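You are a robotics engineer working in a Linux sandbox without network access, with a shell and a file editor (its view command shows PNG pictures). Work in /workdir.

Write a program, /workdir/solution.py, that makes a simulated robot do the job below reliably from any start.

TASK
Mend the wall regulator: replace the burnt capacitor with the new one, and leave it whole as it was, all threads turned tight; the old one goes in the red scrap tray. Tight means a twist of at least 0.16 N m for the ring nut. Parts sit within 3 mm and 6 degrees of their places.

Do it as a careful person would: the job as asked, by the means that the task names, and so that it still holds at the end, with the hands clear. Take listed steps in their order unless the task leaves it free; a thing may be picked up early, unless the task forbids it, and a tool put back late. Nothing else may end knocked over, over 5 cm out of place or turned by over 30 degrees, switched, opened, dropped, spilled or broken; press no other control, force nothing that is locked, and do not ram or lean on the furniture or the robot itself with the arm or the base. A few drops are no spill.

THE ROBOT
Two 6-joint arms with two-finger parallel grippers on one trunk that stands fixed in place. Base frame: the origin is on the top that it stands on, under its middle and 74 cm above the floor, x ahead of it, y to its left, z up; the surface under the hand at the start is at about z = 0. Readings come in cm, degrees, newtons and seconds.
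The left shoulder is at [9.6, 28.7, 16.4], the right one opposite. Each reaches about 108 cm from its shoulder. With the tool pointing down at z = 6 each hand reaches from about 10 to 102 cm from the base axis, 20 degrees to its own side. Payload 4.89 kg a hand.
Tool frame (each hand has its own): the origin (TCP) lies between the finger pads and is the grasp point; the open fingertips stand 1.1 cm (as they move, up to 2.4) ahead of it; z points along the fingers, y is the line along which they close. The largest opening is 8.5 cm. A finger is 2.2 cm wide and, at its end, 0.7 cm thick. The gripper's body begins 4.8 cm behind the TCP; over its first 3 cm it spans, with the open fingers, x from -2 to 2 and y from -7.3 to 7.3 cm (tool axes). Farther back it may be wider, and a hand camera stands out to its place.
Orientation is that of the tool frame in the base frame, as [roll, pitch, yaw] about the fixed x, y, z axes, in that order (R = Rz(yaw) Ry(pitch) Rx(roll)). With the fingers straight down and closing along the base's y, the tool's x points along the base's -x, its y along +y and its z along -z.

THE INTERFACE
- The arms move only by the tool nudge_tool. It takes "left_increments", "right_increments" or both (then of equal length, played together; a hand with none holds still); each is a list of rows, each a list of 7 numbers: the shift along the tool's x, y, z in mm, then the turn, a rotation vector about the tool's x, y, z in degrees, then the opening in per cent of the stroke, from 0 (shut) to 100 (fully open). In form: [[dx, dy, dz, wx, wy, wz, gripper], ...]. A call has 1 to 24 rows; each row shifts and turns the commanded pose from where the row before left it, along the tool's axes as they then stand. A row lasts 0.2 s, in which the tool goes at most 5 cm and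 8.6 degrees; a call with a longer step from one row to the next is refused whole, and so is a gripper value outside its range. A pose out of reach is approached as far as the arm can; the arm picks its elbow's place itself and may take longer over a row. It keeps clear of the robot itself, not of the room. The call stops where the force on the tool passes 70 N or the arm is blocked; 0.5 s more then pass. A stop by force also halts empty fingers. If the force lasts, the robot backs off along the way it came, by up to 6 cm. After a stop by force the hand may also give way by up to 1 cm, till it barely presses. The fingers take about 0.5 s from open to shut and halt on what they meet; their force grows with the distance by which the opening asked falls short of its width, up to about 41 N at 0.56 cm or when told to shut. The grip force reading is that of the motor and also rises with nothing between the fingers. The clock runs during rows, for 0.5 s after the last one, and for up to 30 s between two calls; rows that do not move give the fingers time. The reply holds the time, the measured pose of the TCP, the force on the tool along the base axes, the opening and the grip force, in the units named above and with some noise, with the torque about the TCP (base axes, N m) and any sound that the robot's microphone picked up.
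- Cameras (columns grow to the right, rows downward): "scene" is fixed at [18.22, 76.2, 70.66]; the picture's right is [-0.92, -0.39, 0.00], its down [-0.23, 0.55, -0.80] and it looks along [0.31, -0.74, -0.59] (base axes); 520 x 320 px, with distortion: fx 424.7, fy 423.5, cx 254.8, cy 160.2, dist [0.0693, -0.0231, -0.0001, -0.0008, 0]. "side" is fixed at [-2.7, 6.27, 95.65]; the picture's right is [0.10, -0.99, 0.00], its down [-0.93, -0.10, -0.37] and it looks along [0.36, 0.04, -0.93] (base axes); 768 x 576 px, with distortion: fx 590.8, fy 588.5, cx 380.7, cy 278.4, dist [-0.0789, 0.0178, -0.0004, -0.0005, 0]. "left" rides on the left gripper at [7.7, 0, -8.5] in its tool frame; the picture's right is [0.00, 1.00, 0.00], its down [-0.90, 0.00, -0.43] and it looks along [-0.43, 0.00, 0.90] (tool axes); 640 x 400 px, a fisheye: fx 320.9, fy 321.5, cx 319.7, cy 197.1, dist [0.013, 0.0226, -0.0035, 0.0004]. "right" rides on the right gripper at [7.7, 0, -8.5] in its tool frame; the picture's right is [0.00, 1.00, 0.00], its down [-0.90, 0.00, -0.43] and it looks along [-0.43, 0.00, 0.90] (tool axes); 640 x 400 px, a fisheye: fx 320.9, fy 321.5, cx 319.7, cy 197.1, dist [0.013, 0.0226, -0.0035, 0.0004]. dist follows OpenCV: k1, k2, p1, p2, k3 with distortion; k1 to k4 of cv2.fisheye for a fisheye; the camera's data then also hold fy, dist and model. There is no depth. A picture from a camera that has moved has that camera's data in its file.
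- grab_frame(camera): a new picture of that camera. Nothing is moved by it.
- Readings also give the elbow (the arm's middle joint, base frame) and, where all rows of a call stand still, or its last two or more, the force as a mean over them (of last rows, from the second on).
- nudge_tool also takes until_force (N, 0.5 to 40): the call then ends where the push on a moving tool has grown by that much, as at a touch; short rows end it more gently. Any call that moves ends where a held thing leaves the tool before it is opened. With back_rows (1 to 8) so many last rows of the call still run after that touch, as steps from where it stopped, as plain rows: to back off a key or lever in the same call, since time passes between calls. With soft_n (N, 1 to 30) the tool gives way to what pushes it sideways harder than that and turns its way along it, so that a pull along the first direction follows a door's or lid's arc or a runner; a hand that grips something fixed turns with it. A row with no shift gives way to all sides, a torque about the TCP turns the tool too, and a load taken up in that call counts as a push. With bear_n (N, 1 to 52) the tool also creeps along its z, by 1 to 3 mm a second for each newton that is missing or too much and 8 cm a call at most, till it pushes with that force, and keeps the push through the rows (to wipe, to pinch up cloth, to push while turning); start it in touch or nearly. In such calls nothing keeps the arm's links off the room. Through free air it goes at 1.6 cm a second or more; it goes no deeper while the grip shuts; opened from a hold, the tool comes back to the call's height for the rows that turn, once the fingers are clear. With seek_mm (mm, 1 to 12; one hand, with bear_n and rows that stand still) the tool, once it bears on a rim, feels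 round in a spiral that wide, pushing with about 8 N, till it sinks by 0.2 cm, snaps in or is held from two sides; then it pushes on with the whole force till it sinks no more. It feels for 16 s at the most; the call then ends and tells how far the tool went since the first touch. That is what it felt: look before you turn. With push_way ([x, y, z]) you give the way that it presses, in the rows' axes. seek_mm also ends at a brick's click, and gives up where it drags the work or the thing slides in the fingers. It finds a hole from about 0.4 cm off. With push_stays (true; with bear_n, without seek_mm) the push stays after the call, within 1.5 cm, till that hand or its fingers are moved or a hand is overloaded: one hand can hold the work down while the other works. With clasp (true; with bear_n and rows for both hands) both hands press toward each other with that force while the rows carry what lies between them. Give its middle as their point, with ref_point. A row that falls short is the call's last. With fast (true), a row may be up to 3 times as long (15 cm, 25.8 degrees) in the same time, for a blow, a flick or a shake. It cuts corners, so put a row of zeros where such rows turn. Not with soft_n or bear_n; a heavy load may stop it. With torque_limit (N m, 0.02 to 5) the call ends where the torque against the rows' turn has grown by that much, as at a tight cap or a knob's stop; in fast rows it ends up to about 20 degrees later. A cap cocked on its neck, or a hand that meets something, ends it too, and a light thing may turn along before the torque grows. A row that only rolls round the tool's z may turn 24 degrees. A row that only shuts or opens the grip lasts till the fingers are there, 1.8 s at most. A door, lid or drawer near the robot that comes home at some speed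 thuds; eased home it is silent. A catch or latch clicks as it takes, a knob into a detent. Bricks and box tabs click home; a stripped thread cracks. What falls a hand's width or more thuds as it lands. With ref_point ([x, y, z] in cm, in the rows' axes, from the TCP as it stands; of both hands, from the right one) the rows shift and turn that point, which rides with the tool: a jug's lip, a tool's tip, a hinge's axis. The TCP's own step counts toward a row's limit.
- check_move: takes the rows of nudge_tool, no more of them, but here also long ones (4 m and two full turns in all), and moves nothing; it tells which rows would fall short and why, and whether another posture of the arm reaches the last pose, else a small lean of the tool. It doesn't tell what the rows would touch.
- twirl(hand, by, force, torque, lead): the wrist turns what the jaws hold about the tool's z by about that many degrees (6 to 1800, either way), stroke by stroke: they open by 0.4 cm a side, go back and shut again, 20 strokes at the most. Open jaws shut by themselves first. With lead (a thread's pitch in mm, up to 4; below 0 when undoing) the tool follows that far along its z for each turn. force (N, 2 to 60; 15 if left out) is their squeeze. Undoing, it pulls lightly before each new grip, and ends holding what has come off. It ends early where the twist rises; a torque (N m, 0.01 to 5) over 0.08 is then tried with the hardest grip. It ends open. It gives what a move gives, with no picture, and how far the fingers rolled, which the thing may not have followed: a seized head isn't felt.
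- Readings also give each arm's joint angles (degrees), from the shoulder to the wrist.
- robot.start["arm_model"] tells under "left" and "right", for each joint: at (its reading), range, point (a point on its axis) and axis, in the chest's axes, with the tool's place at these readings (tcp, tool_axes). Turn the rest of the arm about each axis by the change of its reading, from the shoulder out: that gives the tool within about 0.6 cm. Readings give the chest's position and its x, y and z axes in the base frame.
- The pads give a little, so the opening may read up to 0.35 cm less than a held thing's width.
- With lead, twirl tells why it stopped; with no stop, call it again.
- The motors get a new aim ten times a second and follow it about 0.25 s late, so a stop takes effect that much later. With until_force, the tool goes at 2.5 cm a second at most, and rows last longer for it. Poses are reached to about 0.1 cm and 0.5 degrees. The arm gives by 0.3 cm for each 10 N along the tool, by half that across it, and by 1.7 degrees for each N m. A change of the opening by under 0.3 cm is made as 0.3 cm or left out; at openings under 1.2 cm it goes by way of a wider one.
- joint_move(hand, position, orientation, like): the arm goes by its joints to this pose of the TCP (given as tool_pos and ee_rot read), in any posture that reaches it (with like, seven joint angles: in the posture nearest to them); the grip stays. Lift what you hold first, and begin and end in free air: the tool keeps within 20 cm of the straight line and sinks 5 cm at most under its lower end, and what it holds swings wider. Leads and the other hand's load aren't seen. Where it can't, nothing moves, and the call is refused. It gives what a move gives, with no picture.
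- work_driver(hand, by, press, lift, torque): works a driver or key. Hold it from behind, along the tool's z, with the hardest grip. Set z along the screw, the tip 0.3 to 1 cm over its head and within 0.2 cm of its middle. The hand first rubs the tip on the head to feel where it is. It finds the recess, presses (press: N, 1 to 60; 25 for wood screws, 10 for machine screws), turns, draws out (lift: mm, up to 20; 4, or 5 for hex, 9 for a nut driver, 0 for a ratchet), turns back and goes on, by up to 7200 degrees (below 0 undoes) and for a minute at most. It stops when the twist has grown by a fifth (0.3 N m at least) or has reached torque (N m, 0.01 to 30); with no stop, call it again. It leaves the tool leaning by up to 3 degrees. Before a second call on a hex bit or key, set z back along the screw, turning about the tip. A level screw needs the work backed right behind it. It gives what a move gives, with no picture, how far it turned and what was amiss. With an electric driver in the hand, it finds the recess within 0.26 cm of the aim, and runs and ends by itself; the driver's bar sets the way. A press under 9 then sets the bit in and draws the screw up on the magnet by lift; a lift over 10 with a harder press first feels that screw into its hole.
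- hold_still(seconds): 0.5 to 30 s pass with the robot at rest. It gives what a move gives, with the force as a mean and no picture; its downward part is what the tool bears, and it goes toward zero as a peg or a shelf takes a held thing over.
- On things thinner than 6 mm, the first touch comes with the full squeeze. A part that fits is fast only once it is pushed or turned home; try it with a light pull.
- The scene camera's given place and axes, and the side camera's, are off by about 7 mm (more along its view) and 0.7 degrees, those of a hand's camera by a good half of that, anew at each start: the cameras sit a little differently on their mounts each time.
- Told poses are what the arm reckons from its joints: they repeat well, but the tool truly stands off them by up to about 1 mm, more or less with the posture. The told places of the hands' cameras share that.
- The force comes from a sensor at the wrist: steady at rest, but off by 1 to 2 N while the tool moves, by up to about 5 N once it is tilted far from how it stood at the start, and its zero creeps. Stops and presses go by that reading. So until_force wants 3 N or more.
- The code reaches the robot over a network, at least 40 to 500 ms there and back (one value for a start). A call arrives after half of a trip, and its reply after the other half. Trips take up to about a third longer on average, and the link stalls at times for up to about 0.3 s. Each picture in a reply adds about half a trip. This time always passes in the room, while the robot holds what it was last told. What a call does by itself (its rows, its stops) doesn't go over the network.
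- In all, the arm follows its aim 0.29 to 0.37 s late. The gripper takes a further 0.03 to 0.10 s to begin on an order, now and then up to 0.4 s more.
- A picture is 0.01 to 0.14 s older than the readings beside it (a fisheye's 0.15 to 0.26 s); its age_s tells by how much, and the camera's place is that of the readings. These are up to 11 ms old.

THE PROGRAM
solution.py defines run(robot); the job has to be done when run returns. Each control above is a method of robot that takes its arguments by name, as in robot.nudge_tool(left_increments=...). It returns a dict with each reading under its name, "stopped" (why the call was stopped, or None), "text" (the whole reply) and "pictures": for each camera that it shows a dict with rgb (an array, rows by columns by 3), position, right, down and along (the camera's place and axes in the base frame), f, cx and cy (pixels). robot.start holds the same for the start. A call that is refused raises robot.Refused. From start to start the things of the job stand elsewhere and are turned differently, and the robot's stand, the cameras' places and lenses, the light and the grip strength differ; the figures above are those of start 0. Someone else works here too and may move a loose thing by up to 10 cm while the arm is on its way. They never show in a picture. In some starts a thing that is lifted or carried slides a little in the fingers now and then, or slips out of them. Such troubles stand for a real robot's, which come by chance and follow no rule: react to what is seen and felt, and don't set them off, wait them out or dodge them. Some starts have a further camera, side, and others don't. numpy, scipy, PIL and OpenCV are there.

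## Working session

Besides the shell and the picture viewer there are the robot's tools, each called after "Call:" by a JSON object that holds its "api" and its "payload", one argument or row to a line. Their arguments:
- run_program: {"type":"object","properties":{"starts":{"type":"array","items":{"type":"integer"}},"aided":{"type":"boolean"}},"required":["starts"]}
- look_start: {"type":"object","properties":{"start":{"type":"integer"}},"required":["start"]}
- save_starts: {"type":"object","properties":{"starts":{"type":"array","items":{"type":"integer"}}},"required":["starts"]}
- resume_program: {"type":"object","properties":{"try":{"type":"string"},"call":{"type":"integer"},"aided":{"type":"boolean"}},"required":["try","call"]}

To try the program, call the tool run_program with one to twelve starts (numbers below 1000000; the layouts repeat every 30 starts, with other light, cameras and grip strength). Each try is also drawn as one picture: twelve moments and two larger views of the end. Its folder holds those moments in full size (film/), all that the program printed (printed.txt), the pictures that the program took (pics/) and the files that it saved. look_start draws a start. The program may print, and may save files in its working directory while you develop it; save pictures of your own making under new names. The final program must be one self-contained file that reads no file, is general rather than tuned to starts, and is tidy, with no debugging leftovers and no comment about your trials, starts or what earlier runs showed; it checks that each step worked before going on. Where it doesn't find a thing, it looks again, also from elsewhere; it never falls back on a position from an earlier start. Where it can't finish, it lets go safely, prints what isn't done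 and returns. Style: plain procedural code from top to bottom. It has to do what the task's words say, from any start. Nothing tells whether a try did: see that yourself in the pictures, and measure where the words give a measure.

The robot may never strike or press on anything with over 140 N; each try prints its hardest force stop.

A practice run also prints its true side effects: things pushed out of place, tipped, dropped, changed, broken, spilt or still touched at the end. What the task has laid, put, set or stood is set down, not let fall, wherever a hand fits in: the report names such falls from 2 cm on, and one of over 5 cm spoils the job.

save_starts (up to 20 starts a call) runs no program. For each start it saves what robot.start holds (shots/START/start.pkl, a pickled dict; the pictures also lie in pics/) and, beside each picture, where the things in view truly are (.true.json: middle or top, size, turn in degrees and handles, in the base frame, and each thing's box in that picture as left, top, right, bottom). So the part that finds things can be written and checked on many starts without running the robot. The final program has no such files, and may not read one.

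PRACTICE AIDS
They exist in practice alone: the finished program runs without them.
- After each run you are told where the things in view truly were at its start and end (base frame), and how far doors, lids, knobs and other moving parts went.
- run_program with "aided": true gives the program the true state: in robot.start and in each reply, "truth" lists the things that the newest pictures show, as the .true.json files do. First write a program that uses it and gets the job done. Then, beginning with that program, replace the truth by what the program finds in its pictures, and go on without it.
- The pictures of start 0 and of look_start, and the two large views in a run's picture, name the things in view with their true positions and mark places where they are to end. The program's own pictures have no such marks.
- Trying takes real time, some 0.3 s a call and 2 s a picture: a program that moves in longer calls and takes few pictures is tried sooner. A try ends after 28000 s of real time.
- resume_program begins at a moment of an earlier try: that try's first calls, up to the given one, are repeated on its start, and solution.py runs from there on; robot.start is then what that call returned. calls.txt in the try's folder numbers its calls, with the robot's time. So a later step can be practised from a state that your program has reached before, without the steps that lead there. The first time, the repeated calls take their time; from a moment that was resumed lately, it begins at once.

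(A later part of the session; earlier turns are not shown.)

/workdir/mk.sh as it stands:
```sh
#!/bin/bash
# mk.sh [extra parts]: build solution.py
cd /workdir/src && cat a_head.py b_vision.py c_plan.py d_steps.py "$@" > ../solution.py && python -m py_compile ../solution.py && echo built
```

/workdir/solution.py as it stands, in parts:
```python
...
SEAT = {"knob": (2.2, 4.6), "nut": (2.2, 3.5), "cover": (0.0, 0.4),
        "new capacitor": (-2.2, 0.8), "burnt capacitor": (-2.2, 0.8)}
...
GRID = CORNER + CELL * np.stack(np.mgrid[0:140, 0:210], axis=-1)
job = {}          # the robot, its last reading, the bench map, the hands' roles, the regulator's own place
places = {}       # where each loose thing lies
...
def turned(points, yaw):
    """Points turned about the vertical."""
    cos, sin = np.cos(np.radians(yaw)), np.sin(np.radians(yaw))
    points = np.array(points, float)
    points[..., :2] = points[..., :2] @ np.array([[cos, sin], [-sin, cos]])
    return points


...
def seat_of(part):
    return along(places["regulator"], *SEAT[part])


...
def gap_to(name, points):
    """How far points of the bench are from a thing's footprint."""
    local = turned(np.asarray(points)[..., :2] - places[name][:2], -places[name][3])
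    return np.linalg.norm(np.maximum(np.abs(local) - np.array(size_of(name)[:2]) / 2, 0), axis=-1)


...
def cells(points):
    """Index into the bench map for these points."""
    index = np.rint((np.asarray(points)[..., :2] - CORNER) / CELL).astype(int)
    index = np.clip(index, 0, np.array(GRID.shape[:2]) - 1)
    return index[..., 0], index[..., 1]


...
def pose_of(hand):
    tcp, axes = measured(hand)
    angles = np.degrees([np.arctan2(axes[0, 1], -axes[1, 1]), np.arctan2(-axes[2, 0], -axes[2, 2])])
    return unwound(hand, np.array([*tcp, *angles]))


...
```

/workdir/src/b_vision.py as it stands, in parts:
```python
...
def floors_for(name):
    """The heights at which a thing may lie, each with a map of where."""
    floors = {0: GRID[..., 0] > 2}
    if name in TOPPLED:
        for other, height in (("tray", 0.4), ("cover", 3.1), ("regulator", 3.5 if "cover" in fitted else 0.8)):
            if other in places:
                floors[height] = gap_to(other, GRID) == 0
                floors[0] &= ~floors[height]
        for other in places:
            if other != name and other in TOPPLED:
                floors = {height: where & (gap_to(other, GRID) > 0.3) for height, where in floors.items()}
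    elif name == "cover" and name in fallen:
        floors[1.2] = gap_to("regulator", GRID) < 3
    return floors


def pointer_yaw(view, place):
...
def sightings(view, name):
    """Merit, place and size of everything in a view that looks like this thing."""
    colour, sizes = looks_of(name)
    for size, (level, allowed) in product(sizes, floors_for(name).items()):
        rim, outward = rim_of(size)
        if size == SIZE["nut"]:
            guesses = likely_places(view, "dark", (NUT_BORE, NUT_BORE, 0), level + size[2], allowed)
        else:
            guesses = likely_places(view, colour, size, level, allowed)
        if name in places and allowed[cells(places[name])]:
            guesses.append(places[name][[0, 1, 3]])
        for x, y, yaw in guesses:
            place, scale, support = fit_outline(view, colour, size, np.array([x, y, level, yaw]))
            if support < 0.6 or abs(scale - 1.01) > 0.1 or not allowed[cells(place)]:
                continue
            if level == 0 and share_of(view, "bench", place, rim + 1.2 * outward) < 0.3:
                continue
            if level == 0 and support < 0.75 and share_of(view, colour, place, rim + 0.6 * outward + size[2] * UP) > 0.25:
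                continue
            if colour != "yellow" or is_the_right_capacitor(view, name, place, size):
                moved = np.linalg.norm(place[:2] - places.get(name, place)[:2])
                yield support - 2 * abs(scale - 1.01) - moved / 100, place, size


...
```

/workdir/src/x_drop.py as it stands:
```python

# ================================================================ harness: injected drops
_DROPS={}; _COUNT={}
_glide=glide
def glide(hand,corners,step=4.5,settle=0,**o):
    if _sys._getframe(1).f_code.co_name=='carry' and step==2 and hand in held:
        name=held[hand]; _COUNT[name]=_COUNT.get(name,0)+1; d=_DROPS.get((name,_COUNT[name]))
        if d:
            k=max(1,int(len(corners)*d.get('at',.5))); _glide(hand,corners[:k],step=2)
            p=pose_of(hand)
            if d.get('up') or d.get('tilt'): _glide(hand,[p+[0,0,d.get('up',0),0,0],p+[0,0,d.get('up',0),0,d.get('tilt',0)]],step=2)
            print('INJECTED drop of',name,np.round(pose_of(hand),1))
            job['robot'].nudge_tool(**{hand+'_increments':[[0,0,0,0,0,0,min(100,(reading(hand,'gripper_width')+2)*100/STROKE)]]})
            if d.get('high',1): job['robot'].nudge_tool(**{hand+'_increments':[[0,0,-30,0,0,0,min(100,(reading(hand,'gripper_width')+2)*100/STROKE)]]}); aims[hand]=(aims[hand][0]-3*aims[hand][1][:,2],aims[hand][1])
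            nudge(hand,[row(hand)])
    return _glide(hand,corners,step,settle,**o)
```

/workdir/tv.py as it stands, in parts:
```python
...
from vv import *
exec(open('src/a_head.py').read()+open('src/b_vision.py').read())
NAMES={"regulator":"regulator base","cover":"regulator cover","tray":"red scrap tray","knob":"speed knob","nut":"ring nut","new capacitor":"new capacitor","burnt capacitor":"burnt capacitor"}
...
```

```bash
cd /workdir && grep -e ' view [0-9]' -e '^[a-zA-Z]' -e twirl -e 'insert<' runs/036_start60/log.txt | cut -c1-130 | tail -n +6; grep -B8 'nut slipped' runs/036_start60/log.txt | cut -c1-230
```

```text
   view 6 cover [12.62, -11.27, 0.0, -179.89]  ('truth', [12.7, -11.2, 1.6], 180.0, 0)
      t763 r feel_down<insert<fit_part n16 [27.31, 12.94, 4.3, 225.7, -0.0] F [-0.2, 0.6, 0.4] Tz -0.01 w 5.88 50.5 STOP stopped i
      t764 r insert<fit_part<put_cover_on n3 [27.33, 12.96, 4.28, 225.7, 0.1] F [-1.8, -1.1, 9.3] Tz -0.04 w 5.88 50.8  
done: put the cover on
   view 7 nut [15.5, 12.92, 0.0, -133.79]  ('truth', [15.6, 13.0, 0.5], -103.0, 0)
ROLL nut
   view 8 nut [15.49, 12.9, 0.0, -133.79]  ('truth', [15.6, 13.0, 0.5], -103.0, 0)
   view 9 nut [17.12, -2.0, 0.0, -150.0]  ('truth', [17.2, -1.9, 0.5], -119.0, 0)
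   view 10 nut [17.15, -2.17, 0.0, -150.0]  ('truth', [17.2, -2.1, 0.5], -14.0, 180)
   view 11 regulator [27.36, 12.96, 0.0, -134.16]  ('truth', [27.4, 13.0, 2.8], -134.0, 0)
   view 12 regulator [27.3, 13.01, 0.0, -133.74]  ('truth', [27.3, 13.0, 2.8], -134.0, 0)
   view 13 nut [17.19, -2.17, 0.0, -150.0]  ('truth', [17.2, -2.1, 0.5], -14.0, 180)
      t902 r feel_down<insert<start_nut n12 [25.81, 11.44, 6.72, 310.1, -0.2] F [-0.3, -0.3, 0.4] Tz 0.0 w 2.52 50.6  
   view 14 nut [24.5, 0.99, 0.0, -133.9]  ('truth', [24.6, 1.0, 0.5], 55.0, 180)
   view 15 nut [16.95, -2.07, 0.0, -150.0]  ('truth', [17.0, -2.0, 0.5], 40.0, 180)
tighten the ring nut: the thread does not take the nut
   view 16 nut [16.95, -2.12, 0.0, -150.0]  ('truth', [17.0, -2.1, 0.5], -162.0, 0)
   view 17 regulator [27.3, 13.01, 0.0, -133.78]  ('truth', [27.4, 13.0, 2.8], -134.0, 0)
   view 18 regulator [27.29, 13.0, 0.0, -133.57]  ('truth', [27.4, 13.0, 2.8], -134.0, 0)
   view 19 nut [16.93, -2.15, 0.0, -150.0]  ('truth', [17.0, -2.1, 0.5], -162.0, 0)
tighten the ring nut: the nut slipped out of the right hand
   view 20 nut [19.84, 2.12, 0.0, -170.7]  ('truth', [19.9, 2.2, 0.5], -145.0, 0)
   view 21 nut [19.83, 2.15, 0.0, -170.7]  ('truth', [19.9, 2.2, 0.5], -145.0, 0)
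   view 22 nut [24.46, 0.91, 0.0, -133.57]  ('truth', [24.5, 1.0, 0.5], -109.0, 0)
   view 23 regulator [27.29, 13.0, 0.0, -133.53]  ('truth', [27.4, 13.0, 2.8], -134.0, 0)
   view 24 regulator [27.21, 12.97, 0.0, -133.49]  ('truth', [27.3, 13.1, 2.8], -133.0, 0)
   view 25 nut [24.46, 0.9, 0.0, -133.57]  ('truth', [24.5, 1.0, 0.5], -109.0, 0)
      t1123 r feel_down<insert<start_nut n12 [25.7, 11.28, 7.12, 310.7, 0.2] F [0.6, 0.6, 1.4] Tz -0.01 w 2.55 51.1 STOP stopped i
      t1209 r twirl rolled 168.0 raised 0.06 [25.6, 11.45, 6.21, 142.7, -0.2] F [0.9, 0.4, -0.3] Tz 0.01 w 3.85 0.1  ['fingers rol
      t1236 r twirl rolled 120.0 raised 0.01 [25.61, 11.35, 6.16, 220.7, 0.3] F [0.3, 0.2, -0.2] Tz -0.01 w 3.8 0.1 STOP the twist
      t1261 r twirl rolled 52.0 raised -0.01 [25.61, 11.37, 6.15, 273.5, 0.2] F [0.2, 0.6, 0.3] Tz 0.0 w 3.8 0.1 STOP the twist at
      t1283 r twirl rolled 0.0 raised -0.01 [25.58, 11.35, 6.2, 303.9, -0.3] F [-0.3, 0.6, -0.5] Tz -0.01 w 3.8 0.1 STOP the twist
      t1305 r twirl rolled 0.0 raised -0.01 [25.59, 11.31, 6.2, 301.7, -0.2] F [0.0, 0.7, -0.1] Tz 0.0 w 3.8 0.0 STOP the twist at
done: tighten the ring nut
   view 26 regulator [27.17, 12.83, 0.0, -132.98]  ('truth', [27.2, 12.9, 2.8], -133.0, 0)
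   view 27 knob [18.49, 5.44, 0.0, -133.49]  ('truth', [18.5, 5.5, 0.8], -134.0, 0)
INJECTED drop of knob [2.460e+01 1.040e+01 9.100e+00 2.271e+02 2.000e-01]
push the knob on: the knob slipped out of the right hand
   view 28 knob [19.43, 8.58, 0.0, 6.66] (1.6, 3.0, 3.0) ('truth', [19.5, 8.6, 1.5], -84.0, 90)
   view 29 knob [19.41, 8.57, 0.0, 4.86] (1.6, 3.0, 3.0) ('truth', [19.5, 8.6, 1.5], -84.0, 90)
   view 30 knob [19.44, 8.59, 0.0, 5.7] (1.6, 3.0, 3.0) ('truth', [19.5, 8.6, 1.5], -84.0, 90)
   view 31 knob [20.21, -1.04, 0.0, 28.83] (1.6, 3.0, 3.0) ('truth', [20.3, -1.0, 1.5], -60.0, 90)
   view 32 knob [20.02, -1.22, 0.0, -116.86]  ('truth', [20.1, -1.2, 0.8], -117.0, 0)
   view 33 regulator [27.19, 12.84, 0.0, -132.91]  ('truth', [27.2, 12.9, 2.8], -133.0, 0)
   view 34 knob [20.06, -1.19, 0.0, -116.85]  ('truth', [20.1, -1.2, 0.8], -117.0, 0)
      t1436 r feel_down<insert<fit_part n12 [25.71, 11.21, 8.21, 197.0, -0.1] F [0.0, 0.3, -0.1] Tz 0.0 w 2.99 50.9 STOP stopped i
      t1438 r insert<fit_part<push_knob_on n3 [25.71, 11.23, 7.39, 197.0, -0.0] F [-1.3, -1.3, 7.9] Tz 0.0 w 2.99 51.1  
   view 35 regulator [27.29, 12.79, 0.0, -132.33]  ('truth', [27.3, 12.8, 2.8], -133.0, 0)
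   view 36 regulator [27.32, 12.84, 0.0, -132.35]  ('truth', [27.3, 12.8, 2.8], -133.0, 0)
done: push the knob on
done: put the regulator back
   view 37 tray [25.96, -12.04, 0.0, 90.2]  ('truth', [26.0, -12.0, 0.4], -90.0, None)
   view 37 burnt capacitor [26.0, -12.13, 0.4, 90.27] (2.2, 3.0, 1.6) ('truth', [26.0, -12.1, 1.2], -52.0, 90)
done: make sure of the scrap
done: draw the hands clear
real seconds 1212 cpu 65
   view 18 regulator [27.29, 13.0, 0.0, -133.57]  ('truth', [27.4, 13.0, 2.8], -134.0, 0)
      t1024 r glide<glide<view_from n8 [18.2, 0.04, 10.51, 240.0, -0.1] F [-0.2, 0.9, -0.2] Tz -0.01 w 8.53 0.0  
   view 19 nut [16.93, -2.15, 0.0, -150.0]  ('truth', [17.0, -2.1, 0.5], -162.0, 0)
      t1026 r glide<glide<travel n2 [16.89, -2.22, 10.47, 240.0, -0.0] F [-0.2, 0.4, -0.1] Tz -0.01 w 4.6 0.0  
      t1030 r feel_down<close_on<take n8 [16.9, -2.14, 2.68, 240.0, -0.1] F [0.2, 0.0, 0.7] Tz 0.0 w 4.6 0.0  
      t1032 r set_jaws<close_on<take n1 [16.9, -2.14, 2.68, 240.0, -0.1] F [0.3, 0.0, 0.7] Tz 0.0 w 2.52 50.8  
      t1033 r glide<glide<carry n1 [16.91, -2.11, 3.66, 240.0, -0.0] F [0.1, 0.5, -0.5] Tz -0.02 w 2.52 51.3  
      t1035 r glide<glide<carry n14 [21.13, 4.25, 5.42, 273.3, -0.4] F [-0.6, -0.3, 0.3] Tz 0.0 w 0.0 28.2 STOP stopped in row 7 (right hand): the held thing left the tool; the commanded pose is now the 
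tighten the ring nut: the nut slipped out of the right hand
```

```bash
cd /workdir && python - <<'E'
p='src/b_vision.py'; s=open(p).read()
s=s.replace('''    elif name == "cover" and name in fallen:
        floors[1.2] = gap_to("regulator", GRID) < 3
''','''    if name == "cover" and name in fallen:
        floors[1.2] = gap_to("regulator", GRID) < 3
    if name in ("knob", "nut") and name in fallen:
        floors[SEAT["knob"][1]] = np.linalg.norm(GRID - seat_of(name)[:2], axis=-1) < 0.8
''')
s=s.replace('''        if name in places and allowed[cells(places[name])]:
            guesses.append(places[name][[0, 1, 3]])
''','''        known = [places[name]] if name in places else []
        known += [seat_of(name)] if name in fallen and name in SEAT else []
        guesses += [place[[0, 1, 3]] for place in known if allowed[cells(place)]]
''')
open(p,'w').write(s)
p='src/x_drop.py'; s=open(p).read()
s=s.replace('''            k=max(1,int(len(corners)*d.get('at',.5))); _glide(hand,corners[:k],step=2)
''','''            k=int(len(corners)*d.get('at',0))
            if k: _glide(hand,corners[:k],step=2)
            if 'off' in d: _glide(hand,[pose_of(hand)+[*turned(d['off'],places['regulator'][3]),0,0,0]],step=2)
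''')
open(p,'w').write(s)
E
./mk.sh h_log.py x_drop.py && cat >> solution.py <<'E'
_DROPS.update({('knob',1):dict(off=(0,0)),('knob',2):dict(off=(-4,0.5)),('nut',1):dict(off=(0,0)),('nut',2):dict(off=(-3,0.8)),('cover',1):dict(off=(0,0)),('burnt capacitor',1):dict(off=(0,0)),('burnt capacitor',2):dict(off=(-.5,1.2)),('new capacitor',1):dict(at=1)})
_H['last']=6
_at=attempt
_look=look
def look(hand,name,yaw):
    if job['reading']['time_s']>1100: raise SystemExit
    return _look(hand,name,yaw)
E
```

```text
built
```

Call:
{"api": "run_program", "payload": {
  "starts": [92],
  "aided": true
}}

```text
start 92: the program ran to its end; ended at 305 s after 189 calls; force stops 0; side effects: none; picture: runs/037_start92/film.png
truly, at the start (base frame, cm): regulator base middle [32.4, 12.7, 2.8], turned -106.0 degrees; new capacitor middle [31.0, -2.4, 1.1], turned -44.0 degrees; regulator cover middle [32.4, 12.7, 1.9], turned -106.0 degrees; ring nut middle [31.8, 10.6, 3.9], turned -106.0 degrees; speed knob middle [31.8, 10.6, 5.4], turned -106.0 degrees; red scrap tray top [16.9, 9.8, 0.4], turned 79.0 degrees; regulator leaflet middle [55.6, 8.0, 13.3], turned -87.0 degrees; scrap tray middle [16.9, 9.8, 1.3], turned 79.0 degrees
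truly, at the end (base frame, cm): regulator base middle [34.0, 15.4, 2.8], turned -105.0 degrees; new capacitor middle [31.0, -2.4, 1.1], turned -44.0 degrees; regulator cover middle [34.1, 15.4, 2.0], turned -105.0 degrees; ring nut middle [33.5, 13.2, 4.8], turned -76.0 degrees; speed knob middle [26.0, 2.4, 0.8], turned -106.0 degrees; red scrap tray top [16.9, 9.8, 0.4], turned 79.0 degrees; regulator leaflet middle [55.6, 8.0, 13.3], turned -87.0 degrees
INJECTED drop of knob [ 31.7   9.9  11.2 254.4  20.2]
pull the knob off: the knob slipped out of the right hand
INJECTED drop of knob [3.330e+01 1.450e+01 9.100e+00 2.507e+02 1.000e-01]
pull the knob off: the knob slipped out of the right hand
INJECTED drop of nut [ 31.8  10.4   9.4 338.5  -0. ]
undo the ring nut: the nut slipped out of the right hand
INJECTED drop of nut [ 33.5  13.4   9.  161.4  -0.2]
undo the ring nut: the nut slipped out of the right hand
undo the ring nut: no hand can move the nut
undo the ring nut: no hand can move the nut
undo the ring nut: no hand can move the nut
undo the ring nut: no hand can move the nut
undo the ring nut: no hand can move the nut
not done: undo the ring nut; lift the cover off; put the burnt capacitor in the tray; seat the new capacitor; put the cover on; tighten the ring nut; push the knob on; put the regulator back; make sure of the scrap
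real seconds 461 cpu 28
```

```bash
cd /workdir && ls && wc -l src/* && cat mk.sh && cat src/a_head.py
```

```text
__pycache__
crop.py
dry.py
exp.py
kin.py
kinfit.py
lay.py
lg.sh
lib0.py
m.py
mk.sh
mont.py
mont2.py
pics
res.py
runs
shots
solution.py
src
start0
summ.py
tc.py
tk.py
ts.py
tv.py
tw.py
v
vv.py
zz.py
  463 src/a_head.py
  331 src/b_vision.py
  183 src/c_plan.py
  484 src/d_steps.py
   69 src/h_log.py
   33 src/h_truth.py
   18 src/x_drop.py
   33 src/x_probe.py
    4 src/x_survey.py
    7 src/x_t1.py
 1625 total
#!/bin/bash
# mk.sh [extra parts]: build solution.py
cd /workdir/src && cat a_head.py b_vision.py c_plan.py d_steps.py "$@" > ../solution.py && python -m py_compile ../solution.py && echo built
"""Mend the wall regulator: exchange its burnt capacitor and leave it whole.

Lengths are in cm and angles in degrees, in the robot's base frame.
A thing's place is (x, y, z of its underside, yaw); the regulator's yaw points from its middle
to its shaft. A hand's pose is (x, y, z, yaw, tilt): the hand's camera lies towards the yaw,
the fingers close across it, and the tilt leans the hand's body over to the camera's side.
"""
from itertools import chain, islice, product

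import cv2
import numpy as np
from scipy import ndimage, optimize
from scipy.spatial.transform import Rotation

UP = np.array([0.0, 0.0, 1.0])
SIDE = {"left": 1, "right": -1}
OTHER = {"left": "right", "right": "left"}
REST = {hand: np.array([46.0, 28.6 * side, 46, 180, 0]) for hand, side in SIDE.items()}
OVERVIEW = {"left": np.array([31.0, 20, 35, 180, -25]), "right": np.array([31.0, -10, 35, 180, -25])}
HOVER = 10.5      # at this height of the TCP the fingers clear everything that lies on the bench
STROKE = 8.53     # the jaws' full opening
FINGER_DEPTH = 4.8

SIZE = {"regulator": (11.1, 5.9, 3.5), "cover": (11.1, 5.9, 3.1), "tray": (11.0, 9.0, 2.5),
        "knob": (3.0, 3.0, 1.6), "nut": (2.6, 2.6, 0.9),
        "new capacitor": (1.6, 3.0, 2.2), "burnt capacitor": (1.6, 3.0, 2.2)}
# The sizes of parts that lie on a side; a quarter turn about the second axis stands them on a face again.
TOPPLED = {"knob": [(1.6, 3.0, 3.0)], "nut": [(0.9, 2.6, 2.6)],
           "new capacitor": [(2.2, 3.0, 1.6), (2.2, 1.6, 3.0)], "burnt capacitor": [(2.2, 3.0, 1.6), (2.2, 1.6, 3.0)]}
# Where a part sits in the regulator: how far along it from its middle, and how high.
SEAT = {"knob": (2.2, 4.6), "nut": (2.2, 3.5), "cover": (0.0, 0.4),
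        "new capacitor": (-2.2, 0.8), "burnt capacitor": (-2.2, 0.8)}
# How far above a thing's underside the fingertips end when they hold it.
TIP_HEIGHT = {"regulator": 1.5, "cover": 1.5, "knob": 0.3, "nut": 0.25,
              "new capacitor": 1.1, "burnt capacitor": 1.1}
COLOUR = {"regulator": "pale", "cover": "pale", "tray": "red", "knob": "dark", "nut": "pale",
          "new capacitor": "yellow", "burnt capacitor": "yellow"}
LIT_FROM_ABOVE = ("pale", "yellow")     # of things in these colours only the top face is traced
# Spots on the new capacitor's top that its print leaves blank, while it covers the opposite ones.
PRINT_BLANKS = ((-0.21, 0.4), (-0.21, 0.55), (0.17, 1.03), (-0.1, 0.2), (0.2, 0.2))
MOUNT_STIFFNESS = np.array([3, 3, 3, 6, 6, 6])
NUT_BORE = 1.1
SHAFT_TOP = 5.6
THREAD_LENGTH = 0.9
THREAD_PITCH = 0.15
SWING = 84        # the hand rolls this far to either side in one stroke on the nut
TIGHT = 0.27      # N m on the ring nut
ROLL_TILTS = range(-55, 36, 15)     # the hand leans through these to turn a part over

CELL = 0.5        # the bench map's cell
CORNER = np.array([-4.0, -50.0])
GRID = CORNER + CELL * np.stack(np.mgrid[0:140, 0:210], axis=-1)

job = {}          # the robot, its last reading, the bench map, the hands' roles, the regulator's own place
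places = {}       # where each loose thing lies
fitted = set()    # the parts that are in the regulator now
fallen = set()    # the things that got away and have not been put right yet
lying = {}        # the present size of each part that is not upright
aims = {}         # the TCP and the tool axes that each hand was last told
jaws = {}         # the opening that each hand was last told
held = {}         # the thing that each hand carries
mounts = {}       # corrections to the hand cameras' told places


class Mishap(Exception):
    """A step did not work; it can be tried again."""


# ---------------------------------------------------------------- geometry

def wrap(angle, period=360):
    return (angle + period / 2) % period - period / 2


def turned(points, yaw):
    """Points turned about the vertical."""
    cos, sin = np.cos(np.radians(yaw)), np.sin(np.radians(yaw))
    points = np.array(points, float)
    points[..., :2] = points[..., :2] @ np.array([[cos, sin], [-sin, cos]])
    return points


def along(place, distance, height):
    """The place that lies so far along a thing from its middle, at this height."""
    return np.array([*(place[:2] + turned([distance, 0], place[3])), height, place[3]])


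def seat_of(part):
    return along(places["regulator"], *SEAT[part])


def at_height(pose, height):
    return np.array([pose[0], pose[1], height, *pose[3:]])


def size_of(name):
    return lying.get(name, SIZE[name])


def is_near(place, other):
    return np.linalg.norm(place[:2] - other[:2]) < 2 and abs(wrap(place[3] - other[3])) < 10


def gap_to(name, points):
    """How far points of the bench are from a thing's footprint."""
    local = turned(np.asarray(points)[..., :2] - places[name][:2], -places[name][3])
    return np.linalg.norm(np.maximum(np.abs(local) - np.array(size_of(name)[:2]) / 2, 0), axis=-1)


def top_of(name):
    if name == "regulator":
        return SEAT["knob"][1] + SIZE["knob"][2] if "knob" in fitted else SHAFT_TOP
    return places[name][2] + size_of(name)[2]


def cells(points):
    """Index into the bench map for these points."""
    index = np.rint((np.asarray(points)[..., :2] - CORNER) / CELL).astype(int)
    index = np.clip(index, 0, np.array(GRID.shape[:2]) - 1)
    return index[..., 0], index[..., 1]


def room_without(name):
    """Map of the distance to the nearest thing on the bench other than this one."""
    room = ndimage.distance_transform_edt(job["bare"]) * CELL
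    for other in places:
        if other != name:
            room = np.minimum(room, gap_to(other, GRID))
    return room


def tool_axes(pose):
    cos, sin = np.cos(np.radians(pose[3:5])), np.sin(np.radians(pose[3:5]))
    return np.array([[cos[0] * cos[1], sin[0], -cos[0] * sin[1]],
                     [sin[0] * cos[1], -cos[0], -sin[0] * sin[1]],
                     [-sin[1], 0, -cos[1]]])


def tip_reach(width):
    """How far the fingertips stand ahead of the TCP at this opening."""
    return np.interp(width, [2.6, 3.0, 5.9, STROKE], [2.4, 2.37, 1.93, 1.1])


def grasp_width(name, turn):
    return size_of(name)[1 if turn % 180 == 0 else 0]


def grasp_pose(name, place, turn, tilt):
    """The pose that holds a thing at this place, the hand turned against it and tilted so."""
    pose = np.array([0.0, 0.0, 0.0, place[3] + turn, tilt])
    lean = np.radians(abs(tilt))
    tips = max(lying[name][2] / 4, lying[name][2] - FINGER_DEPTH) if name in lying else TIP_HEIGHT[name]
    if name == "regulator" and "nut" not in fitted:
        tips = 0.2
    pads = max(tips + 0.6, 0.2 + 0.6 * np.cos(lean) + 1.1 * np.sin(lean))
    pose[:3] = place[:3] + pads * UP - (tip_reach(grasp_width(name, turn)) - 0.6) * tool_axes(pose)[:, 2]
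    return pose


def steadying_pose(place, part):
    """The pose that pinches the regulator from its far end while the other hand works on a part."""
    return np.array([*along(place, 1.2 if part == "knob" else -3.6, 2.7)[:3], place[3] + 180, 38])


# ---------------------------------------------------------------- the arms' shape and their ways

# Balls that cover a hand, in its tool axes: fingers, knuckles, camera, palm and the last link.
HAND_BALLS = np.array([[0, 3.5, 0, 1.8], [0, -3.5, 0, 1.8], [0, 4.5, -6, 2.8], [0, -4.5, -6, 2.8],
                       [7.7, 0, -8.5, 2.5], [0, 0, -8.5, 3.8], [0, 0, -13, 4.0], [0, 0, -18.5, 4.0],
                       [0, 0, -24.2, 4.5]])
CAMERA_BALL = 4
MAST_BALLS = np.array([[0, 0, 1, 6.5], [0, 0, 6, 6.5]] + [[0, 0, z, 2.8] for z in range(12, 70, 3)])


def arm_heading(hand, pose):
    """The direction of the arm's plane, and the distance from its foot to its wrist."""
    reach = (pose[:3] - 24.2 * tool_axes(pose)[:, 2])[:2] - [6, 42 * SIDE[hand]]
    span = np.hypot(*reach)
    return np.degrees(np.arctan2(reach[1], reach[0]) + SIDE[hand] * np.arcsin(min(1, 13.4 / span))), span


def arm_shape(hand, pose):
    """Balls (x, y, z, radius) over the arm from its fingers to its foot, and how far its joints can still go."""
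    axes = tool_axes(pose)
    heading, span = arm_heading(hand, pose)
    ahead, across = turned([[1, 0, 0], [0, 1, 0]], heading)
    inward = -SIDE[hand] * across
    balls = np.column_stack([pose[:3] + HAND_BALLS[:, :3] @ axes.T, HAND_BALLS[:, 3]])
    back = np.cross(across, axes[:, 2])
    back /= np.linalg.norm(back)
    wrist = balls[-1, :3] + 10 * back
    forearm = wrist - 12.7 * inward
    hip = np.array([6, 42 * SIDE[hand], 16.4])
    out, rise = (forearm - hip) @ ahead, forearm[2] - hip[2]
    length = np.hypot(out, rise)
    slope = np.arctan2(rise, out) + np.arccos(np.clip((42.5 ** 2 + length ** 2 - 39.2 ** 2) / (85 * length), -1, 1))
    upper = 42.5 * (np.cos(slope) * ahead + np.sin(slope) * UP)
    links = [[*wrist, 4.5]]
    links += [[*(forearm + share * (hip + upper - forearm)), 4.5] for share in (0, 0.2, 0.4, 0.6, 0.8, 1)]
    links += [[*(hip + 13.8 * inward + share * upper), radius]
              for share, radius in ((1, 6.5), (0.8, 6), (0.6, 6), (0.4, 7), (0.2, 8.5), (0, 9.5))]
    links += [[*hip, 9.5], [*(hip - 12 * UP), 9.5]]
    roll = np.degrees(np.arccos(np.clip(back @ axes[:, 0], -1, 1)))
    return np.vstack([balls, links]), min(span - 18, length - 15.8, 79 - length, (168 - roll) / 3)


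def gaps(balls, others):
    return np.linalg.norm(balls[:, None, :3] - others[:, :3], axis=2) - balls[:, 3:] - others[:, 3]


def clearance(hand, pose, partner, hands_meet=False):
    """The least room that the arm has to its limits, the robot, the other arm's balls and tall things."""
    balls, slack = arm_shape(hand, pose)
    between = gaps(balls[:-2], partner)
    if hands_meet:
        between[:8, :8] = np.inf
    front = balls[:13]
    layer = np.clip(np.rint(front[:, 2]).astype(int), 0, job["tall"].shape[2] - 1)
    tall = job["tall"][(*cells(front), layer)] - front[:, 3] - 1.2
    return min(slack, between.min(), tall.min(), 62 - front[:, 0].max(),
               gaps(balls[:7], balls[-5:]).min(), gaps(balls[:-3], MAST_BALLS).min())


def headroom(pose, name):
    """The least room between the hand's body and the things other than this one."""
    balls = pose[:3] + HAND_BALLS[2:, :3] @ tool_axes(pose).T
    return min((np.hypot(gap_to(other, balls), np.maximum(balls[:, 2] - top_of(other), 0)) - HAND_BALLS[2:, 3]).min()
               for other in places if other != name)


def room_at(hand, pose, name, partner, hands_meet=False):
    """The least room that an arm has when it holds a thing in this pose, and on its way down to it."""
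    stages = pose, at_height(pose, HOVER)
    return min(headroom(pose, name), *(clearance(hand, stage, partner, hands_meet) for stage in stages))


def partner_of(hand):
    """The other arm's balls: where it steadies the regulator, else at rest."""
    other = OTHER[hand]
    return arm_shape(other, pose_of(other) if job["steadying"] == other else REST[other])[0]


def unwound(hand, pose):
    """The pose with its yaw counted from the last joint's stop, so that turning never crosses the stop."""
    heading = arm_heading(hand, pose)[0]
    return np.array([*pose[:3], heading + (pose[3] - heading) % 360, pose[4]])


def subdivide(corners, step, turn=8):
    """Poses along straight legs, at most so far and so many degrees apart."""
    poses = []
    for start, end in zip(corners, corners[1:]):
        count = np.ceil(max(np.linalg.norm(end[:3] - start[:3]) / step, np.linalg.norm(end[3:] - start[3:]) / turn))
        poses += [start + (end - start) * share for share in np.arange(1, count + 1) / max(count, 1)]
    return poses


def route(hand, start, goal, floor):
    """Corners of the clearest simple way that keeps the TCP above the floor, and its clearance."""
    partner = arm_shape(OTHER[hand], pose_of(OTHER[hand]))[0]
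    start, goal = unwound(hand, start), unwound(hand, goal)
    first, last = at_height(start, max(start[2], floor)), at_height(goal, max(goal[2], floor))
    top = max(first[2], last[2])
    ways = [[first, last], [at_height(first, top), at_height(last, top)]]
    for height in (min(first[2], last[2]), top, max(top, 35)):
        for x, y in ((first[0], first[1]), (last[0], last[1]), (24, 0), (20, 8), (20, -8), (32, 12), (32, -12)):
            middle = [np.array([x, y, height, *pose[3:]]) for pose in (first, last)]
            ways.append([first, at_height(first, max(first[2], height)), *middle,
                         at_height(last, max(last[2], height)), last])
    best, lowest_cost = None, np.inf
    for way in ways:
        way, least, cost = [start, *way, goal], np.inf, 0.0
        for pose in subdivide(way, 3, 15):
            room = clearance(hand, pose, partner)
            least, cost = min(least, room), cost + max(0.0, 0.2 - room) ** 2
            if cost >= lowest_cost:
                break
        else:
            best, lowest_cost = (way, least), cost - 0.02
    return best


# ---------------------------------------------------------------- moving

def reading(hand, name):
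    return job["reading"][f"{hand}_{name}"]


def measured(hand):
    axes = Rotation.from_euler("xyz", reading(hand, "ee_rot"), degrees=True).as_matrix()
    return np.array(reading(hand, "tool_pos"), float), axes


def pose_of(hand, aimed=False):
    tcp, axes = aims[hand] if aimed else measured(hand)
    angles = np.degrees([np.arctan2(axes[0, 1], -axes[1, 1]), np.arctan2(-axes[2, 0], -axes[2, 2])])
    return unwound(hand, np.array([*tcp, *angles]))


def row(hand, shift=(0, 0, 0), turn=(0, 0, 0)):
    return [float(value) for value in (*np.multiply(shift, 10), *turn, min(100, 100 * jaws[hand] / STROKE))]


def rows_through(hand, poses):
    tcp, axes = aims[hand]
    rows = []
    for pose in poses:
        turn = Rotation.from_matrix(axes.T @ tool_axes(pose)).as_rotvec(degrees=True)
        rows.append(row(hand, axes.T @ (pose[:3] - tcp), turn))
        tcp, axes = pose[:3], tool_axes(pose)
    return rows


def within_reach(hand, corners):
    """Whether the robot itself finds every leg of this way possible."""
    rows = rows_through(hand, subdivide(corners, 100, 90))
    return len(rows) <= 24 and "fall short" not in job["robot"].check_move(**{hand + "_increments": rows})["text"]


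def follow_aim(hand, rows, cut_short):
    """Keep track of the commanded pose, which the arm follows only to within its joints' friction."""
    tcp, axes = aims[hand]
    for step in np.array(rows):
        tcp, axes = tcp + axes @ step[:3] / 10, axes @ Rotation.from_rotvec(step[3:6], degrees=True).as_matrix()
    real_tcp, real_axes = measured(hand)
    lag, twist = real_tcp - tcp, Rotation.from_matrix(axes.T @ real_axes).as_rotvec(degrees=True)
    if cut_short or np.linalg.norm(lag) > 0.3 or np.linalg.norm(twist) > 2:
        share = 1
    else:
        share = 0.3 if np.linalg.norm(tcp - aims[hand][0]) > 2 else 0
    aims[hand] = tcp + share * lag, axes @ Rotation.from_rotvec(share * twist, degrees=True).as_matrix()


def nudge(hand, rows, **options):
    """Play rows. Returns the reply; a lost load or an unforeseen stop is a mishap."""
    reply = job["reading"]
    for batch in (rows[first:first + 24] for first in range(0, len(rows), 24)):
        reply = job["reading"] = job["robot"].nudge_tool(**{hand + "_increments": batch}, **options)
        follow_aim(hand, batch, reply["stopped"] or "bear_n" in options)
        job["snapped"] |= "heard: snap" in reply["text"]
        if hand in held and ("left the tool" in reply["text"] or reading(hand, "gripper_width") < 1):
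            name = held.pop(hand)
            places[name] = np.array([*pose_of(hand)[:2], 0, pose_of(hand)[3] - job["grasp"][0]])
            fallen.add(name)
            raise Mishap(f"the {name} slipped out of the {hand} hand")
        if "out of reach" in reply["text"] or (reply["stopped"] and not options):
            raise Mishap(f"the {hand} hand fell short: {reply['stopped'] or 'out of reach'}")
        if reply["stopped"]:
            break
    return reply


def glide(hand, corners, step=4.5, settle=0, **options):
    poses = subdivide([pose_of(hand, aimed=True)] + [unwound(hand, corner) for corner in corners], step)
    return nudge(hand, rows_through(hand, poses) + [row(hand)] * settle, **options)


def feel_down(hand, goal, gentle=0.0):
    """Go to the goal, its last stretch more slowly; stop and return True at a touch."""
    above = at_height(goal, min(goal[2] + gentle, max(pose_of(hand)[2], goal[2])))
    poses = subdivide([pose_of(hand), unwound(hand, above)], 1.0, 4)
    poses += subdivide([unwound(hand, above), unwound(hand, goal)], 0.2)
    return bool(nudge(hand, rows_through(hand, poses), until_force=5)["stopped"])


def set_jaws(hand, width):
    jaws[hand] = min(width, STROKE)
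    nudge(hand, [row(hand)])
    return reading(hand, "gripper_width")


def rest(hand):
    if np.linalg.norm(pose_of(hand)[:3] - REST[hand][:3]) > 1:
        glide(hand, route(hand, pose_of(hand), REST[hand], HOVER)[0][1:])


def make_way_for(hand):
    if job["steadying"] != OTHER[hand]:
        rest(OTHER[hand])


def travel(hand, goal, settle=0):
    """Move the empty hand over everything to a pose in free air."""
    make_way_for(hand)
    way, room = route(hand, pose_of(hand), goal, HOVER)
    if room < -2:
        raise Mishap(f"there is no clear way for the {hand} hand")
    glide(hand, way[1:], settle=settle)


def close_on(hand, pose, width, what, spare=1.6):
    """Bring the open fingers down round something of this width and shut them on it."""
    jaws[hand] = min(width + spare, STROKE)
    travel(hand, at_height(pose, max(HOVER, pose[2] + 2)))
    if feel_down(hand, pose) and pose_of(hand)[2] > pose[2] + 0.3:
        raise Mishap(f"the fingers met something above the {what}")
    if abs(set_jaws(hand, 0) - width) > 0.35:
        raise Mishap(f"the fingers did not close on the {what}")


def let_go(hand, spare=1.6):
    """Open the fingers a little and draw them straight up."""
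    held.pop(hand, None)
    if jaws[hand] == 0:
        set_jaws(hand, reading(hand, "gripper_width") + spare)
    if job["steadying"] == hand:
        job["steadying"] = None
    if pose_of(hand)[2] < HOVER - 0.5:
        glide(hand, [at_height(pose_of(hand), HOVER)], step=2)


def lift_off(hand, name, grasp):
    """Note that a thing is in the hand now."""
    held[hand], job["grasp"] = name, grasp
    job["source"] = places.pop(name, None)
    fitted.discard(name)


def put_back(hand):
    """Let go of a thing that has not left its place."""
    name = held[hand]
    if job["source"] is None or (name in SEAT and np.linalg.norm((job["source"] - seat_of(name))[:2]) < 0.4):
        fitted.add(name)
    else:
        places[name] = job["source"]
    let_go(hand, spare=1.0)


def carry(hand, goal):
    """Carry the held thing to just above the goal, no higher than the things on the way ask for."""
    name = held[hand]
    flat = grasp_pose(name, np.zeros(4), *job["grasp"])[2]
    start = pose_of(hand)
    way = route(hand, at_height(start, flat + 1), at_height(goal, flat + 1), flat + 1)[0]
    poses = np.array([way[0]] + subdivide(way, 1.5))
    radius = max(np.hypot(*size_of(name)[:2]) / 2, grasp_width(name, job["grasp"][0]) / 2 + 1.5)
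    floor = np.full(len(poses), flat + 0.8)
    for other in places:
        over = gap_to(other, poses) < radius + 2.5 + abs(goal[4]) / 15
        floor[over] = np.maximum(floor[over], flat + places[other][2] + size_of(other)[2] + 0.8)
    if name != "regulator":
        over = np.linalg.norm(poses[:, :2] - seat_of("knob")[:2], axis=1) < radius + 1.2
        floor[ndimage.binary_dilation(over)] = flat + top_of("regulator") + 0.8
    poses[:, 2] = np.maximum(poses[:, 2], floor)
    poses[0, 2], poses[-1, 2] = max(poses[0, 2], start[2] + 0.8), max(poses[-1, 2], goal[2] + 0.8)
    glide(hand, [at_height(start, poses[0, 2])], step=1.5, until_force=12)
    if pose_of(hand)[2] < poses[0, 2] - 0.5:
        glide(hand, [start])
        put_back(hand)
        raise Mishap(f"the {name} does not come free")
    glide(hand, poses[1:], step=2)


def set_down(hand, place):
    """Carry the held thing to a place, lower it till it stands, and let go."""
    name = held[hand]
    goal = grasp_pose(name, place, *job["grasp"])
    carry(hand, goal)
    if not feel_down(hand, at_height(goal, goal[2] - 0.5), gentle=1.2):
        feel_down(hand, at_height(goal, goal[2] - 1.5), gentle=1.0)
    places[name] = np.array(place, float)
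    let_go(hand)
```

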